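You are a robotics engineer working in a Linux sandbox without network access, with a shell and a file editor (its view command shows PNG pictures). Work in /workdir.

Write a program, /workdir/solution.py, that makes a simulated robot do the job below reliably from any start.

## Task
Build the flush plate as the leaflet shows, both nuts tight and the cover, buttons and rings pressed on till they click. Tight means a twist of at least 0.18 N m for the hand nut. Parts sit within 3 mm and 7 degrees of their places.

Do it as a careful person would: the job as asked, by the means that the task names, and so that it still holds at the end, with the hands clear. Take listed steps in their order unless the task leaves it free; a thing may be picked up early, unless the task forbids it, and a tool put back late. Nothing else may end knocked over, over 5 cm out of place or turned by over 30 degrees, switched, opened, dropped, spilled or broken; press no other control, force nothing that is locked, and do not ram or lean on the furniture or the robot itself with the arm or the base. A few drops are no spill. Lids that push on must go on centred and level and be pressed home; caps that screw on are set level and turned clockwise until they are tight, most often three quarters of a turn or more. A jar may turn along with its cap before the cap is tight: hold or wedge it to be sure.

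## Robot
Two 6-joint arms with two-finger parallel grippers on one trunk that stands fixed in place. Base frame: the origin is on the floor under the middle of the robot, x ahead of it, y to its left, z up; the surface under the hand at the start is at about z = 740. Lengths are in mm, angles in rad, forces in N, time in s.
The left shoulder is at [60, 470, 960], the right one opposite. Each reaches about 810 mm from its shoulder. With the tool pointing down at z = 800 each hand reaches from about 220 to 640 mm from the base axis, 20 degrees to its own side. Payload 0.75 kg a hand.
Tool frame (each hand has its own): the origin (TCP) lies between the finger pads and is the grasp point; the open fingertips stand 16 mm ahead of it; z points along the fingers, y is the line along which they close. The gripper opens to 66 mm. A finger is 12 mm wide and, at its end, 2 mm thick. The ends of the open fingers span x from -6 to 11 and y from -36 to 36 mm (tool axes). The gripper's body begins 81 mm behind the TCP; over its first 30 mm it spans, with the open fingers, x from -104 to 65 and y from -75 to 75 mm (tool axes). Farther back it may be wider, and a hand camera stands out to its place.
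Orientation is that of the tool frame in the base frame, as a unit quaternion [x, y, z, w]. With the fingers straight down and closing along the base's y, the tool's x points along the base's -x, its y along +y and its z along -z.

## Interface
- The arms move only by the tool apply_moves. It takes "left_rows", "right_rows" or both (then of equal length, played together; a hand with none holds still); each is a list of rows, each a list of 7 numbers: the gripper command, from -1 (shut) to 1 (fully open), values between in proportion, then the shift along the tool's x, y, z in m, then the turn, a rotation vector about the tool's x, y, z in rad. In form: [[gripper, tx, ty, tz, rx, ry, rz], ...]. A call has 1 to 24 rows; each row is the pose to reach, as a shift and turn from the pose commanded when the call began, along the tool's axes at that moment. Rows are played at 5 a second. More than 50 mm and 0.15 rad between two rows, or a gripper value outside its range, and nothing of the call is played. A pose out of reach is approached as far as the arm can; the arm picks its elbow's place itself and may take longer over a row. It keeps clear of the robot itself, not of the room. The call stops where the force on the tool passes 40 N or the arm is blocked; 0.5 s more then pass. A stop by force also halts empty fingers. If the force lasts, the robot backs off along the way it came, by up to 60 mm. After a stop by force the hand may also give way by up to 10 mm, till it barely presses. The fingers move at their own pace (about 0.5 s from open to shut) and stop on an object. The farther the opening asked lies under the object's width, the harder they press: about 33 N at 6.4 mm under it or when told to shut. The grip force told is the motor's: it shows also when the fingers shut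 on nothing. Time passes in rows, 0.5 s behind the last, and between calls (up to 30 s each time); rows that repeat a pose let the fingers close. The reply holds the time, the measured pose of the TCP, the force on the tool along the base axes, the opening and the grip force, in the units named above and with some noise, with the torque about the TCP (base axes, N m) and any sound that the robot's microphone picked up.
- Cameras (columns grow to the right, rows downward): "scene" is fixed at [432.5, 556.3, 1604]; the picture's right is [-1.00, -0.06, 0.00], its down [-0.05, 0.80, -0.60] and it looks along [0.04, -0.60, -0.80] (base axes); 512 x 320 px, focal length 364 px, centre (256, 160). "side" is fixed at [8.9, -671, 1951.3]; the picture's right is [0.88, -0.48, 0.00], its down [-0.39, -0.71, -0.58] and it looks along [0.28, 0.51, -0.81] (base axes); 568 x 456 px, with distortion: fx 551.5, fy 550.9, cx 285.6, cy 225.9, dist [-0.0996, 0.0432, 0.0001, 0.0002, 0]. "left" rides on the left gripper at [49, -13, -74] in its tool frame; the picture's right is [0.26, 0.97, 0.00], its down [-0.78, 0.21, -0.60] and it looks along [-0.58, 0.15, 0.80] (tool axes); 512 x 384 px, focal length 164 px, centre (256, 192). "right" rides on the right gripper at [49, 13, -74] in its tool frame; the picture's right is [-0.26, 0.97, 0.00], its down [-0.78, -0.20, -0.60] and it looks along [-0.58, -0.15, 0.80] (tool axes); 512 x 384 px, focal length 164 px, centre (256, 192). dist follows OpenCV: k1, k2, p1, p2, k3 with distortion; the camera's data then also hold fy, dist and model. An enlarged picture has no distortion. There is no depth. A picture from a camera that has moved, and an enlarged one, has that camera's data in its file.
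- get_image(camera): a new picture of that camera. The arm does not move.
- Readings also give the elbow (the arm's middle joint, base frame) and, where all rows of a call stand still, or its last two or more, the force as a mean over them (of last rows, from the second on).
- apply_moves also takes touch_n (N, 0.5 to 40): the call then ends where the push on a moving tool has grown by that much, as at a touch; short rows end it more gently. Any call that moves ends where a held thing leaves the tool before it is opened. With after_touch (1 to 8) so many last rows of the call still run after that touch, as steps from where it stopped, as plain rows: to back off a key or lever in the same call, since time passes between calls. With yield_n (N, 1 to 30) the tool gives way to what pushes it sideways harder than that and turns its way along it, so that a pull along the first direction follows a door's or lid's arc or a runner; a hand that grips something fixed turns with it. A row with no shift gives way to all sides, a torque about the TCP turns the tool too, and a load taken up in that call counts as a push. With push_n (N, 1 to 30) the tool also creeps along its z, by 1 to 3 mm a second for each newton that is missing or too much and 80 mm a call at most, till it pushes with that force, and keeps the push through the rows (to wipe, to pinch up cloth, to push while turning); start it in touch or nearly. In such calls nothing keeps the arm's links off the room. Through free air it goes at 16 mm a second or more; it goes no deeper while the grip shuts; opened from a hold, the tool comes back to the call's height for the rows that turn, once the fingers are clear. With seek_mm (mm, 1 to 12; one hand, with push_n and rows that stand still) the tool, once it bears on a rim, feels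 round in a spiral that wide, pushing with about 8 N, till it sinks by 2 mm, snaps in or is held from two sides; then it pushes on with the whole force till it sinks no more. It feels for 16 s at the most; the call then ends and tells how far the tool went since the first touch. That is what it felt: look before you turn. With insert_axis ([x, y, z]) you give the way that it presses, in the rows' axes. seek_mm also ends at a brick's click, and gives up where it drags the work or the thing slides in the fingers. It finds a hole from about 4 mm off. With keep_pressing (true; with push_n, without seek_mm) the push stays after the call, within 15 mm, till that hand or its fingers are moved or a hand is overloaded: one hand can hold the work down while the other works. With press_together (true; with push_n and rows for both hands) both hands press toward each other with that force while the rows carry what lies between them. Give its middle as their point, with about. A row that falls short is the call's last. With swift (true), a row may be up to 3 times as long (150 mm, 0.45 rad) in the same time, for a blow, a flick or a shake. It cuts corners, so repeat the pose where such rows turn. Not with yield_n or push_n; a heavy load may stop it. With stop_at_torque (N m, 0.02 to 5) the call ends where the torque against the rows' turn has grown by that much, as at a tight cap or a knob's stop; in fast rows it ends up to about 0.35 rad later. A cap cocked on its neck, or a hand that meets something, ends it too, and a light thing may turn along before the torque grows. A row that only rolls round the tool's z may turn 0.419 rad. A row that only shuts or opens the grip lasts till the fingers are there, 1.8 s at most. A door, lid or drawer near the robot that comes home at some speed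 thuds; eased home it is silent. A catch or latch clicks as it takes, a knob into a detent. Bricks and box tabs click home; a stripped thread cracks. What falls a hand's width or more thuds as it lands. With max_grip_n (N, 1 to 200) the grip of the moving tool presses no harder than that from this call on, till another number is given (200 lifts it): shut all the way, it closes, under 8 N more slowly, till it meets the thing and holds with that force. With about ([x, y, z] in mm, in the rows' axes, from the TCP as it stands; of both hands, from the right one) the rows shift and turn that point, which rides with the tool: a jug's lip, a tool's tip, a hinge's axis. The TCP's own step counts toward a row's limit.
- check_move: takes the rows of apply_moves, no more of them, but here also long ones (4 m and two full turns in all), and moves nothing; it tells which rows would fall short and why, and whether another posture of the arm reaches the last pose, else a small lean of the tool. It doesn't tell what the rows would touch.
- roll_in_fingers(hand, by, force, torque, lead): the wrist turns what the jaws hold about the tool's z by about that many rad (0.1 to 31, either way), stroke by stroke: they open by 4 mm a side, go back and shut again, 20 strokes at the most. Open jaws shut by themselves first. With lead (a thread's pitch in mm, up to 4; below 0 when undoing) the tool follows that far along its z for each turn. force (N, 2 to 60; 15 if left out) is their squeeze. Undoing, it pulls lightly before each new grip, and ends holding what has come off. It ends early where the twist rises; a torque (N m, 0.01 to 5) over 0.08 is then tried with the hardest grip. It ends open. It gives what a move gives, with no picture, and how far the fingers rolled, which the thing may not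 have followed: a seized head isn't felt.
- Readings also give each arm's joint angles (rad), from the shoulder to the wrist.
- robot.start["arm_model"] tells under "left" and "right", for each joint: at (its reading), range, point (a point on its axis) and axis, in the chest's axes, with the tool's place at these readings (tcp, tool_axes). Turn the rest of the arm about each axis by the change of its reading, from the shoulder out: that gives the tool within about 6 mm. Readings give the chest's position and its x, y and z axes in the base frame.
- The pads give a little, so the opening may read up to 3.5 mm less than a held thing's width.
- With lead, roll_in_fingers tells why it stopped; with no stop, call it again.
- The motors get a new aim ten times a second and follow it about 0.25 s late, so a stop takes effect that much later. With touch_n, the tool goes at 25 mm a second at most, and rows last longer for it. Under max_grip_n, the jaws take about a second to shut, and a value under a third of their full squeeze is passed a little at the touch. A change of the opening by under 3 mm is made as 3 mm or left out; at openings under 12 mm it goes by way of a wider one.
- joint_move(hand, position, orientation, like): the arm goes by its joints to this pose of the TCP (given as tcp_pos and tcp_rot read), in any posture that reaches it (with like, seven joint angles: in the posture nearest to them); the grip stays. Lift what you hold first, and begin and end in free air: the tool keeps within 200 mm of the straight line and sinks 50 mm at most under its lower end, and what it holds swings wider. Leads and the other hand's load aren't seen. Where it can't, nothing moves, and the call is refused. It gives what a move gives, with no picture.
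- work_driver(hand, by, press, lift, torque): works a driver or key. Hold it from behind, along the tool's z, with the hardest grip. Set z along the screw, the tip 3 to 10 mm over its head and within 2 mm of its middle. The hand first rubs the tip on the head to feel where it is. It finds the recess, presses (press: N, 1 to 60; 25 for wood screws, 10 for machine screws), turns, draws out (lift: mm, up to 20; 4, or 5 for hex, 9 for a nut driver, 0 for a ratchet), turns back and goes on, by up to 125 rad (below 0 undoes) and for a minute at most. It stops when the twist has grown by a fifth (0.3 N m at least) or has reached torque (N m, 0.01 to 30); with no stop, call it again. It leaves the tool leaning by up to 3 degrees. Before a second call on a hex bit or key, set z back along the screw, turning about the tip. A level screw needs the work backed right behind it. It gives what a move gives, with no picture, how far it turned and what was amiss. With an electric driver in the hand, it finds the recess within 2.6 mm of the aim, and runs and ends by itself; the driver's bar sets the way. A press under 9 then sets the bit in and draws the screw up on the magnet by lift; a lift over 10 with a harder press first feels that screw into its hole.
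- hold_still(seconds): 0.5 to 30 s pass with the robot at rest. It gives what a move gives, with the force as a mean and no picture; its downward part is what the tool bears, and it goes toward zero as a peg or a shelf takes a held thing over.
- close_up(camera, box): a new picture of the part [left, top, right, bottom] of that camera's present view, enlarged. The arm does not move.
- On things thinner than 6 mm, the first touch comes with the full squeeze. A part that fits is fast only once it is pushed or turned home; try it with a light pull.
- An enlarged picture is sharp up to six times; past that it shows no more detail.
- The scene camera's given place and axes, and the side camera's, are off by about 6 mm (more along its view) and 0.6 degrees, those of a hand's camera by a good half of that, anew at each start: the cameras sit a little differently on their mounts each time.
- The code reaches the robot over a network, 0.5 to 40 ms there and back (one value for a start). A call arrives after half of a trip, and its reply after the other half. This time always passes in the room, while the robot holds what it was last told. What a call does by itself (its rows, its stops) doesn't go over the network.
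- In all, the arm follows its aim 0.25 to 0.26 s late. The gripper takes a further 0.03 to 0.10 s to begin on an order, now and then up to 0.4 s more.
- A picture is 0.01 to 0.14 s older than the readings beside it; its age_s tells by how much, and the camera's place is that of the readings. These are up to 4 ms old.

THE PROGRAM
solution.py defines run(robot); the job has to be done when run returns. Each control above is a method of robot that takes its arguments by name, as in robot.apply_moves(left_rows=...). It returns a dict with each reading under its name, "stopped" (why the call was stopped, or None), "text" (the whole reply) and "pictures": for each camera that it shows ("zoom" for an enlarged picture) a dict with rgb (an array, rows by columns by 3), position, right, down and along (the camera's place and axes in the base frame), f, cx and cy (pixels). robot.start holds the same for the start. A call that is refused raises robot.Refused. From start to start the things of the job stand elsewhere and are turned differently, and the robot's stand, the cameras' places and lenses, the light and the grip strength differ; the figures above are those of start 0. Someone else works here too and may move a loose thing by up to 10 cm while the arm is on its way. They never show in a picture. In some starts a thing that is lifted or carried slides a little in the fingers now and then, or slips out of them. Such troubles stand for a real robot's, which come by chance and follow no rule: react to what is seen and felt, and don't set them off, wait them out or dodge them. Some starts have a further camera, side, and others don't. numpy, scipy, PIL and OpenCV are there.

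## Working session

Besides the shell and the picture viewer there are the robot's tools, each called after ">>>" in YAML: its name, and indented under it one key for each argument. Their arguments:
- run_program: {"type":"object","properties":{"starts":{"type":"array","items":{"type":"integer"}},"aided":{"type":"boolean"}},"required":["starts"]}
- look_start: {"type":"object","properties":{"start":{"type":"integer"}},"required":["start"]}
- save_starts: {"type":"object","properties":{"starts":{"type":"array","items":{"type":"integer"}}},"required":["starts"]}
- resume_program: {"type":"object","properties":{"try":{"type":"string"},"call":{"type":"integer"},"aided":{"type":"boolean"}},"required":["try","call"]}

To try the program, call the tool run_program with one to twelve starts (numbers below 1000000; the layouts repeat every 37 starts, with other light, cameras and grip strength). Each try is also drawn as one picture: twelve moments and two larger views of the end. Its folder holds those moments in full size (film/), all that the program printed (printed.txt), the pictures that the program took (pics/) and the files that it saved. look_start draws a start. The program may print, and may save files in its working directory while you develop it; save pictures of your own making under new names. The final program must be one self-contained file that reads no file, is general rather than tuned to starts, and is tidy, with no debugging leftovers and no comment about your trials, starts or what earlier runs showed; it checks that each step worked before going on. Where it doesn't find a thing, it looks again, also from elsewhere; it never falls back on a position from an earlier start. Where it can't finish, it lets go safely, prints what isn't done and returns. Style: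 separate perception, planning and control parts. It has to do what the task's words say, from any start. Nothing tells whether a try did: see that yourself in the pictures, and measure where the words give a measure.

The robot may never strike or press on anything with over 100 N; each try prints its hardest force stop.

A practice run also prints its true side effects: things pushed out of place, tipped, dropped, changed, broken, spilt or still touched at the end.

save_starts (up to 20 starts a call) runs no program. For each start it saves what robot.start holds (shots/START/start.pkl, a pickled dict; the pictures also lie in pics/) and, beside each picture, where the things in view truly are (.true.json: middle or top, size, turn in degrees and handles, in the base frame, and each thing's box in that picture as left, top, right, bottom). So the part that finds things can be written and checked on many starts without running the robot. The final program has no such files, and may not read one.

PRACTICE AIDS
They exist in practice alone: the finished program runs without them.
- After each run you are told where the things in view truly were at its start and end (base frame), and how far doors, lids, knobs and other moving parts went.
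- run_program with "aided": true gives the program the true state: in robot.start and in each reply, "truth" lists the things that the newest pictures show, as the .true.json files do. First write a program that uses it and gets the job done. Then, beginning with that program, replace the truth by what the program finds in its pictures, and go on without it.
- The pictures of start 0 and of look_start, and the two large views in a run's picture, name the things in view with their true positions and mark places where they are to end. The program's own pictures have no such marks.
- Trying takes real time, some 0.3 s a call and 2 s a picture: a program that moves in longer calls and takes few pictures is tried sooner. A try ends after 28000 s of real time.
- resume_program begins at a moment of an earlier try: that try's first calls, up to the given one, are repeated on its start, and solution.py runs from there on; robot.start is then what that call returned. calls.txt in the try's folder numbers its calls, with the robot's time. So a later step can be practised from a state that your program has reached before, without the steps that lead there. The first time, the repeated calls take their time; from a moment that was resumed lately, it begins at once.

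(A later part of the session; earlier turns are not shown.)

>>> run_program:
  starts: [4,15,2,3,6,9,10,11]
  aided: true

```text
start 4: the program ran to its end; ended at 1106 s after 823 calls; force stops 0; side effects: none; picture: runs/039_start4/film.png
truly, at the start (base frame, mm): cross brace middle [657.0, 305.0, 764.0], turned -90.0 degrees; red push rod middle [373.0, -18.0, 766.0], turned 80.0 degrees; return spring middle [365.0, 255.0, 756.0], turned -89.0 degrees; blue push rod middle [370.0, 131.0, 766.0], turned -127.0 degrees; return spring middle [488.0, 251.0, 756.0], turned 142.0 degrees; hand nut middle [410.0, 155.0, 757.0], turned 141.0 degrees; large flush button middle [408.0, 60.0, 761.0], turned 150.0 degrees; hand nut middle [368.0, 304.0, 757.0], turned -179.0 degrees; small flush button middle [421.0, -17.0, 761.0], turned -96.0 degrees; cover plate middle [546.0, -169.0, 767.0], turned -90.0 degrees; large trim ring middle [550.0, 258.0, 754.0], turned -70.0 degrees; small trim ring middle [383.0, -231.0, 754.0], turned -139.0 degrees; back plate middle [522.0, 65.0, 769.0], turned -90.0 degrees; flush plate board middle [552.0, 55.0, 749.0], turned -90.0 degrees; flush plate leaflet middle [684.0, -5.0, 897.0], turned -90.0 degrees; guest soap middle [435.0, -330.0, 751.0], turned -90.0 degrees
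truly, at the end (base frame, mm): cross brace middle [525.0, 63.0, 762.0], turned -90.0 degrees; red push rod middle [524.0, 105.0, 774.0], turned 116.0 degrees; return spring middle [524.0, 105.0, 774.0], turned -98.0 degrees; blue push rod middle [525.0, 21.0, 774.0], turned -129.0 degrees; return spring middle [524.0, 21.0, 774.0], turned 166.0 degrees; hand nut middle [566.0, 63.0, 775.0], turned 126.0 degrees; large flush button middle [524.0, 105.0, 793.0], turned 157.0 degrees; hand nut middle [482.0, 63.0, 775.0], turned 135.0 degrees; small flush button middle [525.0, 21.0, 793.0], turned -94.0 degrees; cover plate middle [524.0, 63.0, 777.0], turned -90.0 degrees; large trim ring middle [524.0, 105.0, 796.0], turned -78.0 degrees; small trim ring middle [525.0, 21.0, 796.0], turned -46.0 degrees; guest soap middle [435.0, -330.0, 751.0], turned -90.0 degrees; green guest tray left front ear middle [422.0, -458.0, 741.0], turned to -0.0 degrees (shut 90.0, open 0.0); green guest tray left inner wall middle [498.0, -412.0, 741.0], turned to -0.0 degrees (shut 90.0, open 0.0); green guest tray left wall top middle [498.0, -435.0, 741.0], turned to -0.0 degrees (shut 90.0, open 0.0)
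truly, parts that move: green guest tray left inner wall turns from 90 (shut) to 0 (open) degrees: -0 at the start, -0 to -0 on the way, -0 at the end; green guest tray left front ear turns from 90 (shut) to 0 (open) degrees: -0 at the start, -0 to -0 on the way, -0 at the end; green guest tray left wall top turns from 90 (shut) to 0 (open) degrees: -0 at the start, -0 to -0 on the way, -0 at the end
The flush plate is built.;  calls 823 MB 293

start 15: the program ran to its end; ended at 1142 s after 856 calls; force stops 0; side effects: none; picture: runs/039_start15/film.png
truly, at the start (base frame, mm): cross brace middle [607.0, 255.0, 764.0], turned -90.0 degrees; red push rod middle [314.0, -101.0, 766.0], turned 90.0 degrees; return spring middle [514.0, 289.0, 756.0], turned 113.0 degrees; blue push rod middle [490.0, 323.0, 766.0], turned -109.0 degrees; return spring middle [462.0, 200.0, 756.0], turned -165.0 degrees; hand nut middle [363.0, 201.0, 757.0], turned 115.0 degrees; large flush button middle [358.0, 54.0, 761.0], turned -163.0 degrees; hand nut middle [364.0, 284.0, 758.0], turned 153.0 degrees; small flush button middle [323.0, -199.0, 761.0], turned 138.0 degrees; cover plate middle [496.0, -219.0, 767.0], turned -90.0 degrees; large trim ring middle [517.0, 180.0, 754.0], turned -90.0 degrees; small trim ring middle [374.0, -123.0, 754.0], turned -162.0 degrees; back plate middle [472.0, 15.0, 769.0], turned -90.0 degrees; flush plate leaflet middle [634.0, -55.0, 897.0], turned -90.0 degrees; flush plate board middle [502.0, 5.0, 749.0], turned -90.0 degrees; guest soap middle [385.0, -380.0, 751.0], turned -90.0 degrees
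truly, at the end (base frame, mm): cross brace middle [475.0, 14.0, 762.0], turned -90.0 degrees; red push rod middle [475.0, 56.0, 774.0], turned 107.0 degrees; return spring middle [475.0, -28.0, 774.0], turned 88.0 degrees; blue push rod middle [474.0, -28.0, 774.0], turned -135.0 degrees; return spring middle [474.0, 57.0, 774.0], turned -178.0 degrees; hand nut middle [516.0, 14.0, 775.0], turned 82.0 degrees; large flush button middle [475.0, 56.0, 793.0], turned -143.0 degrees; hand nut middle [432.0, 14.0, 775.0], turned 90.0 degrees; small flush button middle [474.0, -28.0, 793.0], turned 140.0 degrees; cover plate middle [474.0, 14.0, 777.0], turned -90.0 degrees; large trim ring middle [474.0, 56.0, 796.0], turned -87.0 degrees; small trim ring middle [475.0, -28.0, 796.0], turned -160.0 degrees; guest soap middle [385.0, -380.0, 751.0], turned -90.0 degrees; green guest tray left front ear middle [372.0, -508.0, 741.0], turned to -0.0 degrees (shut 90.0, open 0.0); lip balm tin middle [468.0, -380.0, 750.0], turned -90.0 degrees; green guest tray left inner wall middle [448.0, -462.0, 741.0], turned to -0.0 degrees (shut 90.0, open 0.0)
truly, parts that move: green guest tray left inner wall turns from 90 (shut) to 0 (open) degrees: -0 at the start, -0 to -0 on the way, -0 at the end; green guest tray left front ear turns from 90 (shut) to 0 (open) degrees: -0 at the start, -0 to -0 on the way, -0 at the end
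The flush plate is built.;  calls 856 MB 294

start 2: the program ran to its end; ended at 990 s after 725 calls; force stops 0; side effects: none; picture: runs/039_start2/film.png
truly, at the start (base frame, mm): cross brace middle [557.0, 305.0, 764.0], turned -90.0 degrees; red push rod middle [402.0, 263.0, 766.0], turned 59.0 degrees; return spring middle [451.0, 286.0, 756.0], turned 155.0 degrees; blue push rod middle [290.0, 172.0, 766.0], turned 70.0 degrees; return spring middle [270.0, 229.0, 756.0], turned -177.0 degrees; hand nut middle [314.0, 58.0, 757.0], turned 149.0 degrees; large flush button middle [291.0, -56.0, 761.0], turned 25.0 degrees; hand nut middle [465.0, 336.0, 757.0], turned -150.0 degrees; small flush button middle [322.0, -158.0, 761.0], turned -90.0 degrees; cover plate middle [446.0, -169.0, 767.0], turned -90.0 degrees; large trim ring middle [467.0, 230.0, 754.0], turned -90.0 degrees; small trim ring middle [281.0, -255.0, 754.0], turned -47.0 degrees; flush plate leaflet middle [584.0, -5.0, 897.0], turned -90.0 degrees; back plate middle [422.0, 65.0, 769.0], turned -90.0 degrees; flush plate board middle [452.0, 55.0, 749.0], turned -90.0 degrees; guest soap middle [335.0, -330.0, 751.0], turned -90.0 degrees
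truly, at the end (base frame, mm): cross brace middle [424.0, 63.0, 762.0], turned -90.0 degrees; red push rod middle [423.0, 105.0, 774.0], turned 45.0 degrees; return spring middle [423.0, 21.0, 774.0], turned 141.0 degrees; blue push rod middle [423.0, 21.0, 774.0], turned 70.0 degrees; return spring middle [423.0, 105.0, 774.0], turned -177.0 degrees; hand nut middle [381.0, 63.0, 775.0], turned 140.0 degrees; large flush button middle [423.0, 105.0, 793.0], turned 43.0 degrees; hand nut middle [465.0, 63.0, 775.0], turned 126.0 degrees; small flush button middle [423.0, 21.0, 793.0], turned -75.0 degrees; cover plate middle [423.0, 63.0, 777.0], turned -90.0 degrees; large trim ring middle [423.0, 105.0, 796.0], turned -148.0 degrees; small trim ring middle [423.0, 21.0, 796.0], turned -75.0 degrees; guest soap middle [335.0, -330.0, 751.0], turned -90.0 degrees; green guest tray left front ear middle [322.0, -458.0, 741.0], turned to -0.0 degrees (shut 90.0, open 0.0); green guest tray left inner wall middle [398.0, -412.0, 741.0], turned to -0.0 degrees (shut 90.0, open 0.0); lip balm tin middle [418.0, -330.0, 750.0], turned -90.0 degrees
truly, parts that move: green guest tray left inner wall turns from 90 (shut) to 0 (open) degrees: -0 at the start, -0 to -0 on the way, -0 at the end; green guest tray left front ear turns from 90 (shut) to 0 (open) degrees: -0 at the start, -0 to -0 on the way, -0 at the end
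The flush plate is built.;  calls 725 MB 286

start 3: the program ran to its end; ended at 1346 s after 1019 calls; force stops 0; side effects: none; picture: runs/039_start3/film.png
truly, at the start (base frame, mm): cross brace middle [557.0, 155.0, 764.0], turned -90.0 degrees; red push rod middle [315.0, -174.0, 766.0], turned 48.0 degrees; return spring middle [296.0, 46.0, 756.0], turned 87.0 degrees; blue push rod middle [436.0, 199.0, 766.0], turned 131.0 degrees; return spring middle [290.0, 234.0, 756.0], turned 98.0 degrees; hand nut middle [296.0, -28.0, 757.0], turned -73.0 degrees; large flush button middle [322.0, -235.0, 761.0], turned -90.0 degrees; hand nut middle [289.0, 142.0, 757.0], turned 135.0 degrees; small flush button middle [339.0, -295.0, 761.0], turned -117.0 degrees; cover plate middle [446.0, -319.0, 767.0], turned -90.0 degrees; large trim ring middle [431.0, 66.0, 754.0], turned -148.0 degrees; small trim ring middle [299.0, -399.0, 754.0], turned -141.0 degrees; flush plate leaflet middle [583.0, -155.0, 897.0], turned -90.0 degrees; back plate middle [422.0, -85.0, 769.0], turned -90.0 degrees; flush plate board middle [452.0, -95.0, 749.0], turned -90.0 degrees; guest soap middle [335.0, -480.0, 751.0], turned -90.0 degrees
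truly, at the end (base frame, mm): cross brace middle [422.0, -84.0, 762.0], turned -90.0 degrees; red push rod middle [422.0, -42.0, 774.0], turned 52.0 degrees; return spring middle [422.0, -43.0, 774.0], turned 78.0 degrees; return spring middle [422.0, -127.0, 774.0], turned 103.0 degrees; hand nut middle [464.0, -84.0, 775.0], turned -106.0 degrees; large flush button middle [422.0, -42.0, 793.0], turned -86.0 degrees; hand nut middle [380.0, -84.0, 775.0], turned 75.0 degrees; small flush button middle [422.0, -126.0, 793.0], turned 149.0 degrees; cover plate middle [422.0, -84.0, 777.0], turned -90.0 degrees; large trim ring middle [422.0, -42.0, 796.0], turned -163.0 degrees; small trim ring middle [422.0, -126.0, 796.0], turned -110.0 degrees; guest soap middle [335.0, -480.0, 751.0], turned -90.0 degrees; lip balm tin middle [418.0, -480.0, 750.0], turned -90.0 degrees; hand lotion middle [505.0, -480.0, 776.0], turned -90.0 degrees; green guest tray left inner wall middle [398.0, -562.0, 741.0], turned to -0.0 degrees (shut 90.0, open 0.0); green guest tray left front ear middle [322.0, -608.0, 741.0], turned to -0.0 degrees (shut 90.0, open 0.0)
truly, parts that move: green guest tray left inner wall turns from 90 (shut) to 0 (open) degrees: -0 at the start, -0 to -0 on the way, -0 at the end; green guest tray left front ear turns from 90 (shut) to 0 (open) degrees: -0 at the start, -0 to -0 on the way, -0 at the end; green guest tray left wall top turns from 90 (shut) to 0 (open) degrees: -0 at the start, -0 to -0 on the way, -0 at the end
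The flush plate is built.;  calls 1019 MB 350

start 6: the program ran to its end; ended at 1211 s after 899 calls; force stops 0; side effects: none; picture: runs/039_start6/film.png
truly, at the start (base frame, mm): cross brace middle [607.0, 255.0, 764.0], turned -90.0 degrees; red push rod middle [313.0, 49.0, 766.0], turned 58.0 degrees; return spring middle [385.0, 78.0, 756.0], turned -31.0 degrees; blue push rod middle [352.0, 35.0, 766.0], turned -9.0 degrees; return spring middle [366.0, 282.0, 756.0], turned -24.0 degrees; hand nut middle [517.0, 270.0, 757.0], turned -91.0 degrees; large flush button middle [344.0, -87.0, 761.0], turned -8.0 degrees; hand nut middle [476.0, 256.0, 757.0], turned 4.0 degrees; small flush button middle [320.0, -193.0, 761.0], turned -84.0 degrees; cover plate middle [496.0, -219.0, 767.0], turned -90.0 degrees; large trim ring middle [332.0, 143.0, 754.0], turned 99.0 degrees; small trim ring middle [326.0, -306.0, 754.0], turned 118.0 degrees; back plate middle [472.0, 15.0, 769.0], turned -90.0 degrees; flush plate board middle [502.0, 5.0, 749.0], turned -90.0 degrees; flush plate leaflet middle [634.0, -55.0, 897.0], turned -90.0 degrees; guest soap middle [385.0, -380.0, 751.0], turned -90.0 degrees
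truly, at the end (base frame, mm): cross brace middle [473.0, 12.0, 762.0], turned -90.0 degrees; red push rod middle [473.0, 55.0, 774.0], turned 87.0 degrees; blue push rod middle [473.0, -30.0, 774.0], turned -22.0 degrees; hand nut middle [515.0, 12.0, 775.0], turned -150.0 degrees; large flush button middle [473.0, 55.0, 793.0], turned 5.0 degrees; hand nut middle [431.0, 12.0, 775.0], turned -40.0 degrees; small flush button middle [473.0, -30.0, 793.0], turned -84.0 degrees; cover plate middle [473.0, 12.0, 777.0], turned -90.0 degrees; large trim ring middle [473.0, 54.0, 796.0], turned 105.0 degrees; small trim ring middle [473.0, -30.0, 796.0], turned 104.0 degrees; guest soap middle [385.0, -380.0, 751.0], turned -90.0 degrees; green guest tray left front ear middle [372.0, -508.0, 741.0], turned to -0.0 degrees (shut 90.0, open 0.0); lip balm tin middle [468.0, -380.0, 750.0], turned -90.0 degrees; green guest tray left inner wall middle [448.0, -462.0, 741.0], turned to -0.0 degrees (shut 90.0, open 0.0); green guest tray left wall top middle [448.0, -485.0, 741.0], turned to -0.0 degrees (shut 90.0, open 0.0); green guest tray left outer wall middle [448.0, -508.0, 741.0], turned to 0.0 degrees (shut 90.0, open 0.0)
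truly, parts that move: green guest tray left inner wall turns from 90 (shut) to 0 (open) degrees: -0 at the start, -0 to -0 on the way, -0 at the end; green guest tray left front ear turns from 90 (shut) to 0 (open) degrees: -0 at the start, -0 to -0 on the way, -0 at the end; green guest tray left wall top turns from 90 (shut) to 0 (open) degrees: -0 at the start, -0 to -0 on the way, -0 at the end; green guest tray left outer wall turns from 90 (shut) to 0 (open) degrees: 0 at the start, 0 to 0 on the way, 0 at the end
The flush plate is built.;  calls 899 MB 337

start 9: the program ran to its end; ended at 1085 s after 783 calls; force stops 0; side effects: none; picture: runs/039_start9/film.png
truly, at the start (base frame, mm): cross brace middle [607.0, 205.0, 764.0], turned -90.0 degrees; red push rod middle [381.0, 153.0, 766.0], turned 36.0 degrees; return spring middle [545.0, 96.0, 756.0], turned 123.0 degrees; blue push rod middle [474.0, 181.0, 766.0], turned -139.0 degrees; return spring middle [324.0, 144.0, 756.0], turned 75.0 degrees; hand nut middle [514.0, 203.0, 757.0], turned -33.0 degrees; large flush button middle [344.0, -185.0, 761.0], turned 170.0 degrees; hand nut middle [348.0, -94.0, 757.0], turned -153.0 degrees; small flush button middle [372.0, -258.0, 761.0], turned -90.0 degrees; cover plate middle [496.0, -269.0, 767.0], turned -90.0 degrees; large trim ring middle [337.0, 4.0, 754.0], turned 60.0 degrees; small trim ring middle [334.0, -331.0, 754.0], turned -111.0 degrees; back plate middle [472.0, -35.0, 769.0], turned -90.0 degrees; flush plate board middle [502.0, -45.0, 749.0], turned -90.0 degrees; flush plate leaflet middle [633.0, -105.0, 897.0], turned -90.0 degrees; guest soap middle [385.0, -430.0, 751.0], turned -90.0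 degrees
truly, at the end (base frame, mm): cross brace middle [469.0, -35.0, 762.0], turned -90.0 degrees; red push rod middle [470.0, 7.0, 774.0], turned 38.0 degrees; blue push rod middle [470.0, -77.0, 774.0], turned -177.0 degrees; return spring middle [470.0, 7.0, 774.0], turned 62.0 degrees; hand nut middle [428.0, -35.0, 775.0], turned -103.0 degrees; large flush button middle [470.0, 7.0, 793.0], turned -158.0 degrees; hand nut middle [512.0, -35.0, 775.0], turned 160.0 degrees; small flush button middle [470.0, -77.0, 793.0], turned -72.0 degrees; cover plate middle [470.0, -35.0, 777.0], turned -90.0 degrees; large trim ring middle [470.0, 7.0, 796.0], turned 76.0 degrees; small trim ring middle [470.0, -77.0, 796.0], turned -92.0 degrees; guest soap middle [385.0, -430.0, 751.0], turned -90.0 degrees; lip balm tin middle [468.0, -430.0, 750.0], turned -90.0 degrees; green guest tray left front ear middle [372.0, -558.0, 741.0], turned to -0.0 degrees (shut 90.0, open 0.0); green guest tray left inner wall middle [448.0, -512.0, 741.0], turned to -0.0 degrees (shut 90.0, open 0.0); green guest tray left wall top middle [448.0, -535.0, 741.0], turned to -0.0 degrees (shut 90.0, open 0.0)
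truly, parts that move: green guest tray left inner wall turns from 90 (shut) to 0 (open) degrees: -0 at the start, -0 to -0 on the way, -0 at the end; green guest tray left front ear turns from 90 (shut) to 0 (open) degrees: -0 at the start, -0 to -0 on the way, -0 at the end; green guest tray left wall top turns from 90 (shut) to 0 (open) degrees: -0 at the start, -0 to -0 on the way, -0 at the end
The flush plate is built.;  calls 783 MB 312

start 10: the program ran to its end; ended at 1083 s after 794 calls; force stops 0; side effects: none; picture: runs/039_start10/film.png
truly, at the start (base frame, mm): cross brace middle [607.0, 255.0, 764.0], turned -90.0 degrees; red push rod middle [384.0, 130.0, 766.0], turned 140.0 degrees; return spring middle [444.0, 142.0, 756.0], turned -75.0 degrees; blue push rod middle [356.0, 211.0, 766.0], turned -173.0 degrees; return spring middle [521.0, 315.0, 756.0], turned -78.0 degrees; hand nut middle [337.0, 166.0, 757.0], turned 95.0 degrees; large flush button middle [344.0, -113.0, 761.0], turned -22.0 degrees; hand nut middle [322.0, 91.0, 757.0], turned -36.0 degrees; small flush button middle [337.0, -187.0, 761.0], turned -50.0 degrees; cover plate middle [496.0, -219.0, 767.0], turned -90.0 degrees; large trim ring middle [517.0, 180.0, 754.0], turned -90.0 degrees; small trim ring middle [348.0, -11.0, 754.0], turned -115.0 degrees; back plate middle [472.0, 15.0, 769.0], turned -90.0 degrees; flush plate leaflet middle [634.0, -55.0, 897.0], turned -90.0 degrees; flush plate board middle [502.0, 5.0, 749.0], turned -90.0 degrees; guest soap middle [385.0, -380.0, 751.0], turned -90.0 degrees
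truly, at the end (base frame, mm): cross brace middle [476.0, 11.0, 762.0], turned -90.0 degrees; red push rod middle [475.0, 53.0, 774.0], turned 149.0 degrees; return spring middle [475.0, -30.0, 774.0], turned -73.0 degrees; blue push rod middle [475.0, -31.0, 774.0], turned 173.0 degrees; return spring middle [475.0, 54.0, 774.0], turned -98.0 degrees; hand nut middle [433.0, 11.0, 775.0], turned 50.0 degrees; large flush button middle [475.0, 53.0, 793.0], turned -2.0 degrees; hand nut middle [517.0, 12.0, 775.0], turned -82.0 degrees; small flush button middle [475.0, -31.0, 793.0], turned -51.0 degrees; cover plate middle [475.0, 11.0, 777.0], turned -90.0 degrees; large trim ring middle [475.0, 53.0, 796.0], turned -68.0 degrees; small trim ring middle [476.0, -31.0, 796.0], turned -129.0 degrees; guest soap middle [385.0, -380.0, 751.0], turned -90.0 degrees; green guest tray left front ear middle [372.0, -508.0, 741.0], turned to -0.0 degrees (shut 90.0, open 0.0); lip balm tin middle [468.0, -380.0, 750.0], turned -90.0 degrees; green guest tray left inner wall middle [448.0, -462.0, 741.0], turned to -0.0 degrees (shut 90.0, open 0.0)
truly, parts that move: green guest tray left inner wall turns from 90 (shut) to 0 (open) degrees: -0 at the start, -0 to -0 on the way, -0 at the end; green guest tray left front ear turns from 90 (shut) to 0 (open) degrees: -0 at the start, -0 to -0 on the way, -0 at the end
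The flush plate is built.;  calls 794 MB 308

start 11: the program ran to its end; ended at 873 s after 607 calls; force stops 0; side effects: none; picture: runs/039_start11/film.png
truly, at the start (base frame, mm): cross brace middle [557.0, 305.0, 764.0], turned -90.0 degrees; red push rod middle [465.0, 279.0, 766.0], turned 2.0 degrees; return spring middle [480.0, 377.0, 756.0], turned -104.0 degrees; blue push rod middle [407.0, 316.0, 766.0], turned -49.0 degrees; return spring middle [330.0, 90.0, 756.0], turned -14.0 degrees; hand nut middle [440.0, 359.0, 757.0], turned 14.0 degrees; large flush button middle [315.0, -7.0, 761.0], turned 167.0 degrees; hand nut middle [343.0, 358.0, 757.0], turned -46.0 degrees; small flush button middle [289.0, -90.0, 761.0], turned -101.0 degrees; cover plate middle [446.0, -169.0, 767.0], turned -90.0 degrees; large trim ring middle [467.0, 230.0, 754.0], turned -90.0 degrees; small trim ring middle [291.0, -226.0, 754.0], turned 82.0 degrees; back plate middle [422.0, 65.0, 769.0], turned -90.0 degrees; flush plate leaflet middle [584.0, -5.0, 897.0], turned -90.0 degrees; flush plate board middle [452.0, 55.0, 749.0], turned -90.0 degrees; guest soap middle [335.0, -330.0, 751.0], turned -90.0 degrees
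truly, at the end (base frame, mm): cross brace middle [408.0, 44.0, 762.0], turned -90.0 degrees; red push rod middle [606.0, 582.0, 746.0], turned -109.0 degrees; return spring middle [464.0, 359.0, 756.0], turned -104.0 degrees; blue push rod middle [404.0, 279.0, 755.0], turned 38.0 degrees; return spring middle [315.0, 70.0, 756.0], turned -14.0 degrees; hand nut middle [449.0, 45.0, 775.0], turned -63.0 degrees; large flush button middle [301.0, -27.0, 761.0], turned 168.0 degrees; hand nut middle [365.0, 44.0, 775.0], turned -156.0 degrees; small flush button middle [276.0, -111.0, 761.0], turned -100.0 degrees; cover plate middle [433.0, -188.0, 767.0], turned -89.0 degrees; large trim ring middle [451.0, 212.0, 754.0], turned -90.0 degrees; small trim ring middle [279.0, -248.0, 754.0], turned 83.0 degrees; guest soap middle [335.0, -330.0, 751.0], turned -90.0 degrees; green guest tray left front ear middle [322.0, -458.0, 741.0], turned to -0.0 degrees (shut 90.0, open 0.0); green guest tray left inner wall middle [398.0, -412.0, 741.0], turned to -0.0 degrees (shut 90.0, open 0.0); lip balm tin middle [418.0, -330.0, 750.0], turned -90.0 degrees
truly, parts that move: green guest tray left inner wall turns from 90 (shut) to 0 (open) degrees: -0 at the start, -0 to -0 on the way, -0 at the end; green guest tray left front ear turns from 90 (shut) to 0 (open) degrees: -0 at the start, -0 to -0 on the way, -0 at the end
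Not done: the red push rod is nowhere to be seen. Still to fit: red push rod, blue push ro;  calls 607 MB 371
```

```bash
cd /workdir && python dev/summ.py 039; head -60 runs/039_start11/o.txt | cut -c1-200; ls runs/039_start11
```

```text
039_start10 built takes 12 maxcost 1.5 rubs 15 nuts ['34deg z18. n27 0.95/-0.28 0.41/-0.11', '30deg z18. n13 3.11/-0.08 0.41/-0.34'] cpu ['98']
039_start11 FAILED takes 3 maxcost 0.8 rubs 0 nuts ['34deg z18. n20 1.76/-0.14 0.14/-0.12', '27deg z18. n17 ', '5deg z18. n2 0.27/-0.17 0.81/-0.13'] cpu ['121']
      Trying again: the near hand nut is not where it was expected.
      Not done: the red push rod is nowhere to be seen. Still to fit: red push rod, blue push rod, spring on the red rod, spring on the 
039_start15 built takes 13 maxcost 1.4 rubs 7 nuts ['31deg z18. n30 0.54/-0.26 0.68/-0.07', '43deg z18. n14 0.27/-0.18 0.27/-0.13'] cpu ['100']
      Trying again: the near hand nut is not where it was expected.
039_start2 built takes 12 maxcost 1.9 rubs 1 nuts ['39deg z18. n23 0.54/-0.11 0.00/-0.27 0.00/-0.24', '28deg z18. n13 2.97/-0.14 0.68/-0.06'] cpu ['91']
039_start3 built takes 16 maxcost 4.9 rubs 18 nuts ['32deg z18. n19 1.76/-0.41 0.14/-0.18', '31deg z18. n14 1.35/-0.08 0.14/-0.17'] cpu ['190']
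      Trying again: the spring on the blue rod does not go in.
      Trying again: the fingers got no proper hold of the small flush button.
      Trying again: the small flush button is not where it was expected.
         HEARD 'thud'
039_start4 built takes 12 maxcost 3.2 rubs 15 nuts ['32deg z18. n25 1.08/-0.18 0.14/-0.18', '32deg z18. n14 0.14/-0.1 0.14/-0.2'] cpu ['95']
      Trying again: the small trim ring did not click home.
039_start6 built takes 13 maxcost 1.6 rubs 15 nuts ['30deg z18. n30 0.41/-0.33 0.54/-0.15', '28deg z18. n13 2.97/-0.15 0.41/-0.11'] cpu ['106']
      Trying again: the spring on the blue rod is not where it was expected.
039_start9 built takes 12 maxcost 2.2 rubs 10 nuts ['33deg z18. n29 0.27/-0.29 0.27/-0.06', '25deg z18. n13 2.70/-0.22 0.27/-0.15'] cpu ['123']
[0] FIT cross brace cpu 1 04:17:11 clock 0.0
[0] SURVEY 0
      locate left [ -3.25  -0.73  -3.53 -53.32  11.6   78.87] share 0.76 n 366
      locate left [ 0.15  0.62  0.54 -8.26  6.22  2.09] share 0.74 n 531
      locate right [ 2.74  0.5   1.4  54.9  50.74 26.27] share 0.75 n 383
      locate right [-0.68 -0.13 -0.32 -1.72 -7.27  1.59] share 0.76 n 538
      locate right [-3.37 -0.6   1.97 -7.47  1.28 -0.73] share 0.55 n 606
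      locate right [ 2.3  -0.43 -2.78  1.04  2.36  2.28] share 0.78 n 399
    search COVER  8.0s 0.73 [  24 -234    0] t0 | 0.39 [  25 -232   -2] t0
    search BRACE  1.3s 0.76 [135 241  10] t1 | 0.28 [146 239   4] t6
    search LARGE_RING  2.6s 0.74 [ 45 165   0] t0 | 0.27 [-132 -291    0] t0
    search SMALL_RING  2.2s 0.59 [-131 -291    0] t0
    search LARGE_BUTTON  1.8s 0.78 [-107  -72    0] t0
    search SMALL_BUTTON  2.0s 0.64 [-133 -155    1] t0 | 0.30 [-82 295   0] t0 | 0.21 [ 16 290   0] t0
    search NUT  1.9s 0.69 [-78 293   0] t0 | 0.63 [ 19 295  -1] t0
    search NUT  2.0s 0.63 [ 19 295  -1] t0
    search SPRING  1.9s 0.78 [-92  25   1] t0 | 0.61 [ 59 313  -1] t0
    search SPRING  1.8s 0.61 [ 59 313  -1] t0
    search RED_ROD  1.2s 0.83 [ 44 215   0] t0
    search BLUE_ROD  1.2s 0.78 [-15 251   0] t0
[49] TAKE cross brace left tilt 10 w 26 cost 0.8 from [135.42 240.62  10.23] to [-0.  0. 10.]
      locate left [ 0.91 -0.06  2.96 -2.19  0.74  0.33] share 0.82 n 124
[53]   part cross brace [-0.48  1.08 -2.39 -0.79  0.53  0.12] share 0.71 n 396 [134.93 241.7    7.85]
     truth cross brace [135. 240.  15.] yaw -90.0 tilt 0 [10. 20.]
[56]     up 2 h 2.1 [ 1.3  -0.53  0.    1.67 -6.23  1.47]
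[58]     low 2 h 0.9 [ 0.98 -1.04  0.   -5.73 -9.59  1.53] Fz 3.2
[62]   held [ -0.27   0.1    0.76  14.7  -12.71   8.62] share 0.87 n 239 at [133.56 241.75  31.5 ] axis [-0.1   7.19] gap 25.0
[66]   held [ 0.07  0.04  0.01  0.92  4.25 -0.21] share 0.88 n 240 at [ 1.31 -1.24 67.88] axis [1.13 8.68] gap 25.0
[69]     up 2 h 5.4 [-0.41 -0.24  0.   -9.95 -4.95 -3.66]
      locate left [-0.05  0.19  0.08 -0.48 -0.47 -0.12] share 0.86 n 619
[72]   held [ 0.01 -0.01 -0.05 -0.17  0.39 -0.61] share 0.87 n 240 at [ 1.24 -0.67 39.5 ] axis [-0.14 -2.74] gap 25.0
[72]     up 0 h 5.4 [ -0.23  -0.72   0.   -10.89  -5.72  -4.82]
[77]     low 5 h 0.6 [-0.27  0.31  0.   -7.38  2.09 -4.11] Fz 3.1
[80]   held [ 0.03  0.02  0.05 -0.97 -0.84 -0.19] share 0.90 n 220 at [ 0.54 -0.27  8.69] axis [ -0.   -13.61] gap 25.0
[84]   part cross brace [ -0.07   0.08  -1.11 -14.32   0.47  -0.37] share 0.73 n 466 [ 0.46 -0.26  7.57]
     truth cross brace [ 0.  0. 13.] yaw -90.0 tilt 0 [ 8. 18.]
[84] FIT far hand nut cpu 34 04:19:53 clock None
[84] TAKE far hand nut left tilt 5 w 27.2 cost 0.1 from [ 18.59 294.7   -0.56] to [42.  0. 26.]
[87]   part far hand nut [ 0.25 -0.46  0.37 -0.21  0.36 -0.  ] share 0.81 n 420 [ 18.84 294.24  -0.19]
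     truth far hand nut [ 18. 294.   8.] yaw 14.0 tilt 0 [ 0. 17.]
[89]     up 1 h 4.2 [ 0.85  0.79  0.    3.26 -9.71 -4.2 ]
[92]     low 3 h -0.3 [ 0.41  0.03  0.    1.8  -5.04 -3.5 ] Fz 2.6
[96]   held [-0.47  0.11  0.41  1.66  4.56 -0.2 ] share 0.77 n 425 at [ 19.51 293.21  25.22] axis [1.03 8.3 ] gap 26.3
[99]   held [-0.   -0.01 -0.03  0.63 -6.28 -0.05] share 0.80 n 425 at [44.72  1.7  65.64] axis [-1.25  6.17] gap 26.3
[102]     up 2 h 2.8 [-0.51  0.17  0.   -9.14 -8.39 -1.2 ]
      locate left [-0.17  0.16 -0.    1.   -0.67 -1.01] share 0.60 n 1664
[105]   held [ 0.02 -0.   -0.02  0.08  0.07 -0.  ] share 0.85 n 425 at [43.  -1.5 37.1] axis [ 5.82 -3.99] gap 26.3
[108]     up 3 h 3.4 [-0.14  0.1   0.    0.   -1.04 -2.31]
[111]     low 3 h 0.8 [ 0.33 -1.12  0.   -8.74 -8.13 -4.51] Fz 3.0
[114]   held [ -0.08  -0.     0.06  -2.4  -14.51   0.15] share 0.88 n 425 at [42.08  0.28 24.21] axis [-2.19  3.27] gap 26.3
[118]   part far hand nut [-0.04  0.22  0.32  0.7   0.91 -0.  ] share 0.82 n 421 [41.95  0.23 24.32]
     truth far hand nut [41.  0. 32.] yaw -30.0 tilt 0 [24. 41.]
[118] TIGHTEN far hand nut
      locate left [ 0.04  2.08 -0.8   6.69 -1.5   2.02] share 0.75 n 613
[124]     up 2 h 2.7 [-0.45  0.65  0.   -3.32 -0.33  4.29]
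[127]     low 3 h -0.5 [ 0.54 -0.42  0.   -9.22 -2.59  0.69] Fz 2.6
[129]     stroke 2.03 False gap 26.4 Tz 0.05 Fz 6.8 back -1.1
[131]     stroke 2.03 False gap 26.3 Tz 0.05 Fz 5.5 back -1.4
      locate left [ 0.26  0.42  0.28 -0.7   0.1  -0.01] share 0.71 n 706
[133]   part far hand nut [ 0.08 -0.09 -0.64 -0.72  0.25  0.  ] share 0.89 n 348 [42.03  0.13 23.68]
calls.txt
ck_0000_fit_cross_brace.pkl
ck_0084_fit_far_hand_nut.pkl
ck_0118_tighten_far_hand_nut.pkl
ck_0190_fit_near_hand_nut.pkl
ck_0224_tighten_near_hand_nut.pkl
ck_0409_tighten_near_hand_nut.pkl
ck_0429_fit_red_push_rod.pkl
film
film.png
log.pkl
o.txt
pics
printed.txt
solution.py
v0049_survey.jpg
v0053_part.jpg
v0062_held.jpg
v0066_held.jpg
v0072_held.jpg
v0080_held.jpg
v0084_part.jpg
v0087_part.jpg
v0096_held.jpg
v0099_held.jpg
v0105_held.jpg
v0114_held.jpg
v0118_part.jpg
v0133_part.jpg
v0139_part.jpg
v0145_part.jpg
v0151_part.jpg
v0157_part.jpg
v0163_part.jpg
v0169_part.jpg
v0175_part.jpg
v0181_part.jpg
v0185_part.jpg
v0189_part.jpg
v0193_part.jpg
v0203_held.jpg
v0206_held.jpg
v0211_held.jpg
v0220_held.jpg
v0224_part.jpg
v0238_part.jpg
v0244_part.jpg
v0250_part.jpg
v0256_part.jpg
v0262_part.jpg
v0268_part.jpg
v0274_part.jpg
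v0280_part.jpg
v0286_part.jpg
v0292_part.jpg
v0298_part.jpg
v0304_part.jpg
v0308_part.jpg
v0314_part.jpg
v0320_part.jpg
v0326_part.jpg
v0332_part.jpg
v0381_survey.jpg
v0391_closer.jpg
v0400_closer.jpg
v0409_closer.jpg
v0424_part.jpg
v0428_part.jpg
v0478_survey.jpg
v0488_closer.jpg
v0537_survey.jpg
v0547_closer.jpg
v0596_survey.jpg
v0606_closer.jpg
```

View /workdir/runs/039_start11/film.png

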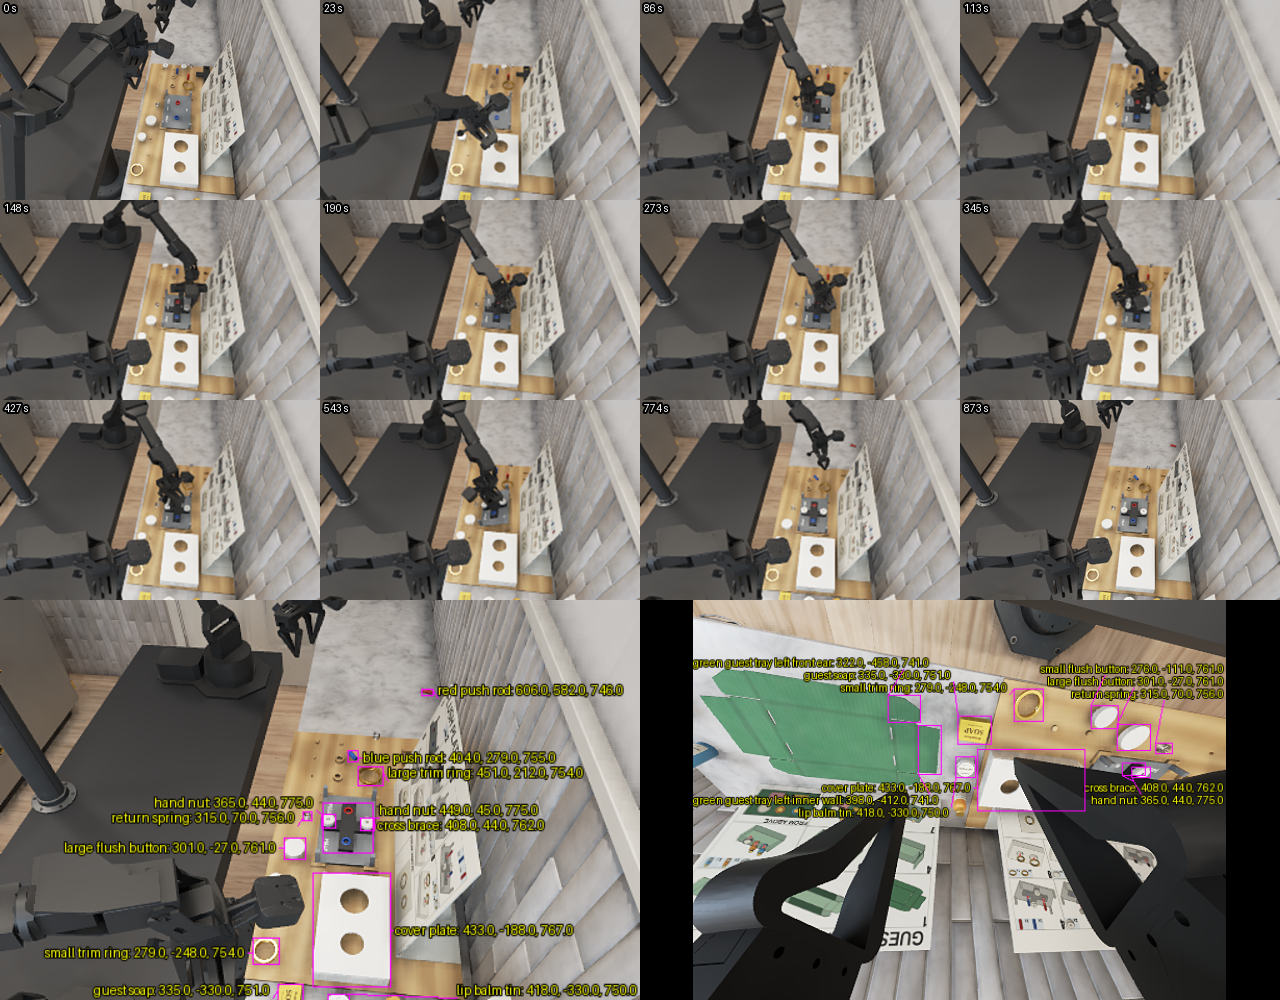

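```bash
cd /workdir && awk '/TIGHTEN near/,/FIT red/' runs/039_start11/o.txt | cut -c1-170 | grep -v "^    search" | head -100
```

```text
[224] TIGHTEN near hand nut
      locate left [ 0.24  0.53 -0.9   2.33  2.7   2.61] share 0.68 n 714
[229]     up 1 h 2.9 [  0.57  -0.68   0.   -10.57  -4.16  -3.28]
[232]     low 3 h 1.0 [-0.39  0.24  0.   -3.9   0.02 -2.16] Fz 3.5
[236]     stroke 3.24 False gap 26.9 Tz 0.1 Fz -4.4 back 2.0
      locate left [-0.26  0.12  0.31 -0.83 -0.84 -0.2 ] share 0.71 n 733
[238]   part near hand nut [-0.01 -0.02 -0.7  -0.74  0.03 -0.  ] share 0.76 n 420 [-42.55   0.17  23.71]
     truth near hand nut [-43.   1.  32.] yaw 52.0 tilt 0 [23. 40.]
[242]     stroke 3.24 False gap 26.9 Tz 0.06 Fz 0.9 back 1.2
      locate left [ 0.63 -0.27 -0.13 -0.61 -0.58 -2.53] share 0.70 n 722
[244]   part near hand nut [ 0.14 -0.02 -0.74 -0.72  0.07 -0.  ] share 0.82 n 419 [-42.41   0.14  22.97]
     truth near hand nut [-42.   0.  31.] yaw -133.0 tilt 0 [23. 40.]
[248]     stroke 3.24 False gap 26.4 Tz 0.06 Fz 0.2 back 2.4
      locate left [-0.22  0.03 -0.23 -0.07  0.08 -1.71] share 0.70 n 731
[250]   part near hand nut [-0.11  0.04 -0.48 -0.66 -0.01 -0.  ] share 0.78 n 419 [-42.52   0.18  22.49]
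     truth near hand nut [-42.   0.  31.] yaw 39.0 tilt 0 [22. 39.]
[254]     stroke 3.24 False gap 26.4 Tz 0.02 Fz 0.1 back 1.3
      locate left [ 0.13  0.05 -0.01 -0.05 -0.35 -0.94] share 0.70 n 724
[256]   part near hand nut [ 0.06 -0.02 -0.41 -0.62 -0.02 -0.  ] share 0.78 n 419 [-42.46   0.15  22.08]
     truth near hand nut [-42.   0.  30.] yaw -145.0 tilt 0 [22. 39.]
[260]     stroke 3.24 False gap 26.4 Tz 0.0 Fz 0.3 back 1.0
      locate left [ 0.07 -0.    0.02 -0.32 -0.21 -0.63] share 0.70 n 721
[262]   part near hand nut [-0.02 -0.02 -0.47 -0.61 -0.   -0.  ] share 0.78 n 418 [-42.48   0.12  21.61]
     truth near hand nut [-42.   0.  30.] yaw 33.0 tilt 0 [21. 38.]
[266]     stroke 3.24 False gap 26.7 Tz 0.06 Fz 0.3 back 0.9
      locate left [-0.06 -0.24 -0.08 -0.17 -0.16  0.13] share 0.71 n 732
[268]   part near hand nut [-0.04 -0.06 -0.51 -0.53  0.05 -0.  ] share 0.84 n 419 [-42.52   0.06  21.1 ]
     truth near hand nut [-42.   0.  29.] yaw -152.0 tilt 0 [21. 38.]
[272]     stroke 3.24 False gap 26.9 Tz 0.1 Fz 0.1 back 1.0
      locate left [ 0.07  0.11  0.03 -0.18 -0.08 -0.9 ] share 0.71 n 730
[274]   part near hand nut [ 0.04  0.06 -0.49 -0.47 -0.01 -0.  ] share 0.80 n 418 [-42.48   0.12  20.61]
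     truth near hand nut [-42.   0.  29.] yaw 23.0 tilt 0 [20. 37.]
[278]     stroke 3.24 False gap 26.9 Tz 0.05 Fz -0.7 back 1.2
      locate left [ 0.14  0.06 -0.08 -0.19 -0.34  0.11] share 0.69 n 719
[280]   part near hand nut [ 0.01 -0.01 -0.57 -0.44 -0.04 -0.  ] share 0.79 n 419 [-42.47   0.11  20.04]
     truth near hand nut [-42.   0.  28.] yaw -162.0 tilt 0 [20. 37.]
[284]     stroke 3.24 False gap 26.5 Tz 0.05 Fz -0.4 back 1.5
      locate left [-0.17  0.14  0.24 -0.04 -0.06 -1.51] share 0.69 n 727
[286]   part near hand nut [ 0.06  0.01 -0.4  -0.42 -0.04 -0.  ] share 0.81 n 419 [-42.41   0.11  19.63]
     truth near hand nut [-42.   0.  28.] yaw 10.0 tilt 0 [19. 36.]
[290]     stroke 3.24 False gap 26.3 Tz 0.1 Fz 0.2 back 0.9
      locate left [ 0.18 -0.24  0.03 -0.42 -0.14 -0.68] share 0.70 n 732
[292]   part near hand nut [-0.07 -0.09 -0.55 -0.36  0.02 -0.  ] share 0.82 n 418 [-42.49   0.02  19.08]
     truth near hand nut [-42.   0.  27.] yaw -174.0 tilt 0 [19. 36.]
[296]     stroke 3.24 False gap 26.4 Tz 0.12 Fz 0.2 back 0.6
      locate left [-0.03 -0.16 -0.   -0.04 -0.15 -0.99] share 0.69 n 732
[298]   part near hand nut [ 0.01  0.04 -0.57 -0.35  0.   -0.  ] share 0.81 n 419 [-42.48   0.06  18.51]
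     truth near hand nut [-42.   0.  27.] yaw 4.0 tilt 0 [18. 35.]
[302]     stroke 3.24 False gap 26.0 Tz 0.21 Fz 0.6 back 0.8
      locate left [ 0.12  0.09 -0.03 -0.03 -0.13 -0.33] share 0.70 n 734
[304]   part near hand nut [-0.01  0.02 -0.34 -0.38 -0.02 -0.  ] share 0.84 n 419 [-42.49   0.08  18.16]
     truth near hand nut [-42.   0.  26.] yaw -152.0 tilt 0 [18. 35.]
   STOP stopped in row 13 (left hand): the held thing left the tool; the commanded pose is now the measured one F [-4.8  4.  -0.8] T [-0.19 -0.13 -0.04]
[306]     stroke 0.00 False gap 0.0 Tz -0.04 Fz -0.8 back 3.2
      locate left [-7.16  6.8  -0.28 -0.69  1.13 -6.16] share 0.67 n 828
[308]   part near hand nut [-0.28 -0.02  0.09 -0.1  -0.18  0.  ] share 0.80 n 416 [-42.77   0.06  18.25]
     truth near hand nut [-49.   7.  26.] yaw -153.0 tilt 0 [18. 35.]
[312]     stroke 0.00 False gap 0.0 Tz 0.05 Fz 0.3 back 5.9
      locate left [-8.89  6.64  0.18  1.52  0.77 -3.61] share 0.68 n 827
[314]   part near hand nut [ 0.    0.05 -0.16 -0.21 -0.24  0.  ] share 0.79 n 416 [-42.76   0.1   18.1 ]
     truth near hand nut [-58.  13.  26.] yaw -153.0 tilt 0 [18. 35.]
[318]     stroke 0.00 False gap 0.0 Tz -0.01 Fz 0.9 back 10.1
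      locate left [-6.01  2.9   0.25  1.03  3.09 -1.74] share 0.68 n 822
[320]   part near hand nut [ 0.15  0.08 -0.29 -0.2  -0.35  0.  ] share 0.83 n 415 [-42.61   0.18  17.81]
     truth near hand nut [-64.  16.  26.] yaw -153.0 tilt 0 [18. 35.]
[324]     stroke 0.00 False gap 0.0 Tz -0.03 Fz -0.4 back 7.8
      locate left [-8.82  6.28 -0.77 -1.89 -4.02 -4.26] share 0.69 n 837
[326]   part near hand nut [-0.17 -0.11  0.38 -0.05 -0.23  0.  ] share 0.79 n 415 [-42.77   0.06  18.18]
     truth near hand nut [-73.  22.  26.] yaw -151.0 tilt 0 [18. 35.]
[330]     stroke 0.00 False gap 0.0 Tz -0.03 Fz 0.0 back 8.5
      locate left [  8.    -7.28   2.31 -12.96  -2.61  18.75] share 0.34 n 601
   LOSE near hand nut
[332]   part near hand nut [-0.5  -0.19 -1.36  0.02 -0.08  0.  ] share 0.15 n 385 None
Trying again: the near hand nut is not where it was expected.
[332] SURVEY 0
      locate left [ 15.41 -46.07   0.1   -1.48  -4.34  22.65] share 0.66 n 911
      locate right [-14.4  -22.02  -0.73  -1.58  -6.85  11.63] share 0.64 n 1091
   LOSE red push rod
   LOSE blue push rod
[381] CLOSER [-42.77   0.06  20.  ] 48.6
[391] CLOSER [ 43.61 214.63  20.  ] 41
[400] CLOSER [-14.62 251.44  20.  ] 41
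[409] TIGHTEN near hand nut
      locate left [ 1.12  0.28 -0.18  0.17 -2.39  0.67] share 0.67 n 746
[416]     up 3 h 3.6 [-0.28 -0.24  0.   -7.2  -0.61  3.06]
[420]     low 4 h -0.7 [-0.09  1.72  0.    2.41 -2.13 -2.13] Fz 3.6
   STOP stopped in row 5 (left hand): the torque grew by the amount asked; the commanded pose is now the measured one F [-5.2  6.6 -1.1] T [-0.2  -0.12 -0.17]
[422]     stroke 0.27 True gap 26.4 Tz -0.17 Fz -1.1 back 1.5
      locate left [-0.67  0.96  0.6   0.06 -0.46 -1.37] share 0.67 n 693
[424]   part near hand nut [-0.52  0.1  -0.24 -0.02 -0.41  0.  ] share 0.82 n 419 [-42.55   0.17  18.19]
     truth near hand nut [-57. -21.  26.] yaw -152.0 tilt 0 [18. 35.]
   STOP stopped in row 9 (left hand): the torque grew by the amount asked; the commanded pose is now the measured one F [-4.9  6.4 -0.2] T [-0.17 -0.24 -0.13]
[426]     stroke 0.81 True gap 26.4 Tz -0.13 Fz -0.2 back 2.2
      locate left [ 0.    0.22  0.2  -0.46 -0.37 -0.72] share 0.67 n 691
[428]   part near hand nut [ 0.1  -0.1  -0.03 -0.02 -0.33  0.  ] share 0.84 n 419 [-42.45   0.08  18.15]
     truth near hand nut [-57. -21.  26.] yaw -156.0 tilt 0 [18. 35.]
[429] FIT red push rod cpu 121 04:32:52 clock 728.3
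```

```bash
cd /workdir && for r in 030_start6 032_start14 034_start5 034_start7 034_start8 035_start0 036_start5; do echo $r $(grep -o "stop_at_torque[^,}]*" runs/$r/calls.txt | sort | uniq -c); done; tail -3 runs/035_start0/calls.txt | cut -c1-200; python dev/summ.py 034 | cut -c1-250;  python dev/summ.py 035 | cut -c1-250; python dev/summ.py 036 | cut -c1-250; python dev/summ.py 037 | grep nuts| cut -c1-250
```

```text
030_start6
032_start14
034_start5
034_start7
034_start8
035_start0
036_start5
769 1078.6 s close_up
770 1084.5 s apply_moves
771 1085.3 s apply_moves
034_start16 FAILED takes 0 maxcost 0 rubs 0 nuts [] cpu []
034_start19 FAILED takes 0 maxcost 0 rubs 0 nuts [] cpu []
034_start20 FAILED takes 0 maxcost 0 rubs 0 nuts [] cpu []
034_start5 FAILED takes 0 maxcost 0 rubs 0 nuts [] cpu []
034_start7 FAILED takes 0 maxcost 0 rubs 0 nuts [] cpu []
034_start8 FAILED takes 0 maxcost 0 rubs 0 nuts [] cpu []
035_start0 built takes 13 maxcost 2.2 rubs 4 nuts ['32deg z18. n27 0.81/-0.29 0.27/-0.35', '23deg z18. n13 2.70/-0.3 0.27/-0.27'] cpu ['72']
      Trying again: the right arm did not get through: stopped in row 10 (right hand): the held thing left the tool; the commanded pose 
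036_start19 FAILED takes 8 maxcost 2.6 rubs 1 nuts ['32deg z18. n22 0.81/-0.17 0.27/-0.15', '30deg z18. n14 0.00/-0.22 0.00/-0.27'] cpu ['57']
      Trying again: the cover plate did not click home.
      Trying again: the cover plate did not click home.
      Trying again: the cover plate did not click home.
      Trying again: the cover plate did not click home.
      Trying again: the cover plate did not click home.
         STOP stopped in row 3 (left hand): the force on the tool passed its limit at 43 N (the readings are from after the stop); the c
      Trying again: the cover plate did not click home.
      Trying again: the cover plate did not click home.
         STOP stopped in row 3 (left hand): the force on the tool passed its limit at 42 N (the readings are from after the stop); the c
      Trying again: the cover plate did not click home.
         STOP stopped in row 3 (left hand): the force on the tool passed its limit at 41 N (the readings are from after the stop); the c
      Trying again: the cover plate did not click home.
      Trying again: the cover plate did not click home.
      Not done: the cover plate could not be fitted. Still to fit: cover plate, large flush button, small flush button, large trim ring,
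036_start5 built takes 12 maxcost 2.3 rubs 1 nuts ['31deg z18. n23 0.95/-0.32 0.00/-0.17', '36deg z18. n14 0.00/-0.27 0.00/-0.17'] cpu ['78']
036_start7 FAILED takes 9 maxcost 5.7 rubs 1 nuts ['33deg z18. n37 0.41/-0.35 0.41/-0.11', '35deg z18. n22 0.27/-0.34 0.27/-0.21'] cpu ['60']
      Not done: no hand can take the spring on the blue rod. Still to fit: spring on the blue rod, cover plate, large flush button, smal
036_start8 built takes 12 maxcost 2.9 rubs 7 nuts ['82deg z18. n18 0.27/-0.35 0.27/-0.3', '30deg z18. n14 0.00/-0.15 0.00/-0.15'] cpu ['111']
037_start12 FAILED takes 0 maxcost 0 rubs 0 nuts [] cpu ['1']
037_start13 built takes 13 maxcost 3.3 rubs 4 nuts ['32deg z18. n25 1.08/-0.34 0.00/-0.22', '32deg z18. n14 0.14/-0.2 0.14/-0.15'] cpu ['123']
037_start14 built takes 13 maxcost 3.2 rubs 4 nuts ['30deg z18. n49 0.27/-0.22 0.41/-0.02', '49deg z18. n25 1.22/-0.28 0.27/-0.33'] cpu ['115']
037_start15 FAILED takes 0 maxcost 0 rubs 0 nuts [] cpu ['1']
037_start16 built takes 15 maxcost 3.3 rubs 3 nuts ['32deg z18. n26 0.81/-0.1 0.27/-0.1', '27deg z18. n14 0.54/-0.15 0.00/-0.23'] cpu ['125']
037_start19 FAILED takes 0 maxcost 0 rubs 0 nuts [] cpu ['1']
037_start20 FAILED takes 0 maxcost 0 rubs 0 nuts [] cpu ['1']
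037_start23 FAILED takes 0 maxcost 0 rubs 0 nuts [] cpu ['1']
037_start4 FAILED takes 0 maxcost 0 rubs 0 nuts [] cpu ['1']
037_start7 FAILED takes 0 maxcost 0 rubs 0 nuts [] cpu ['1']
```

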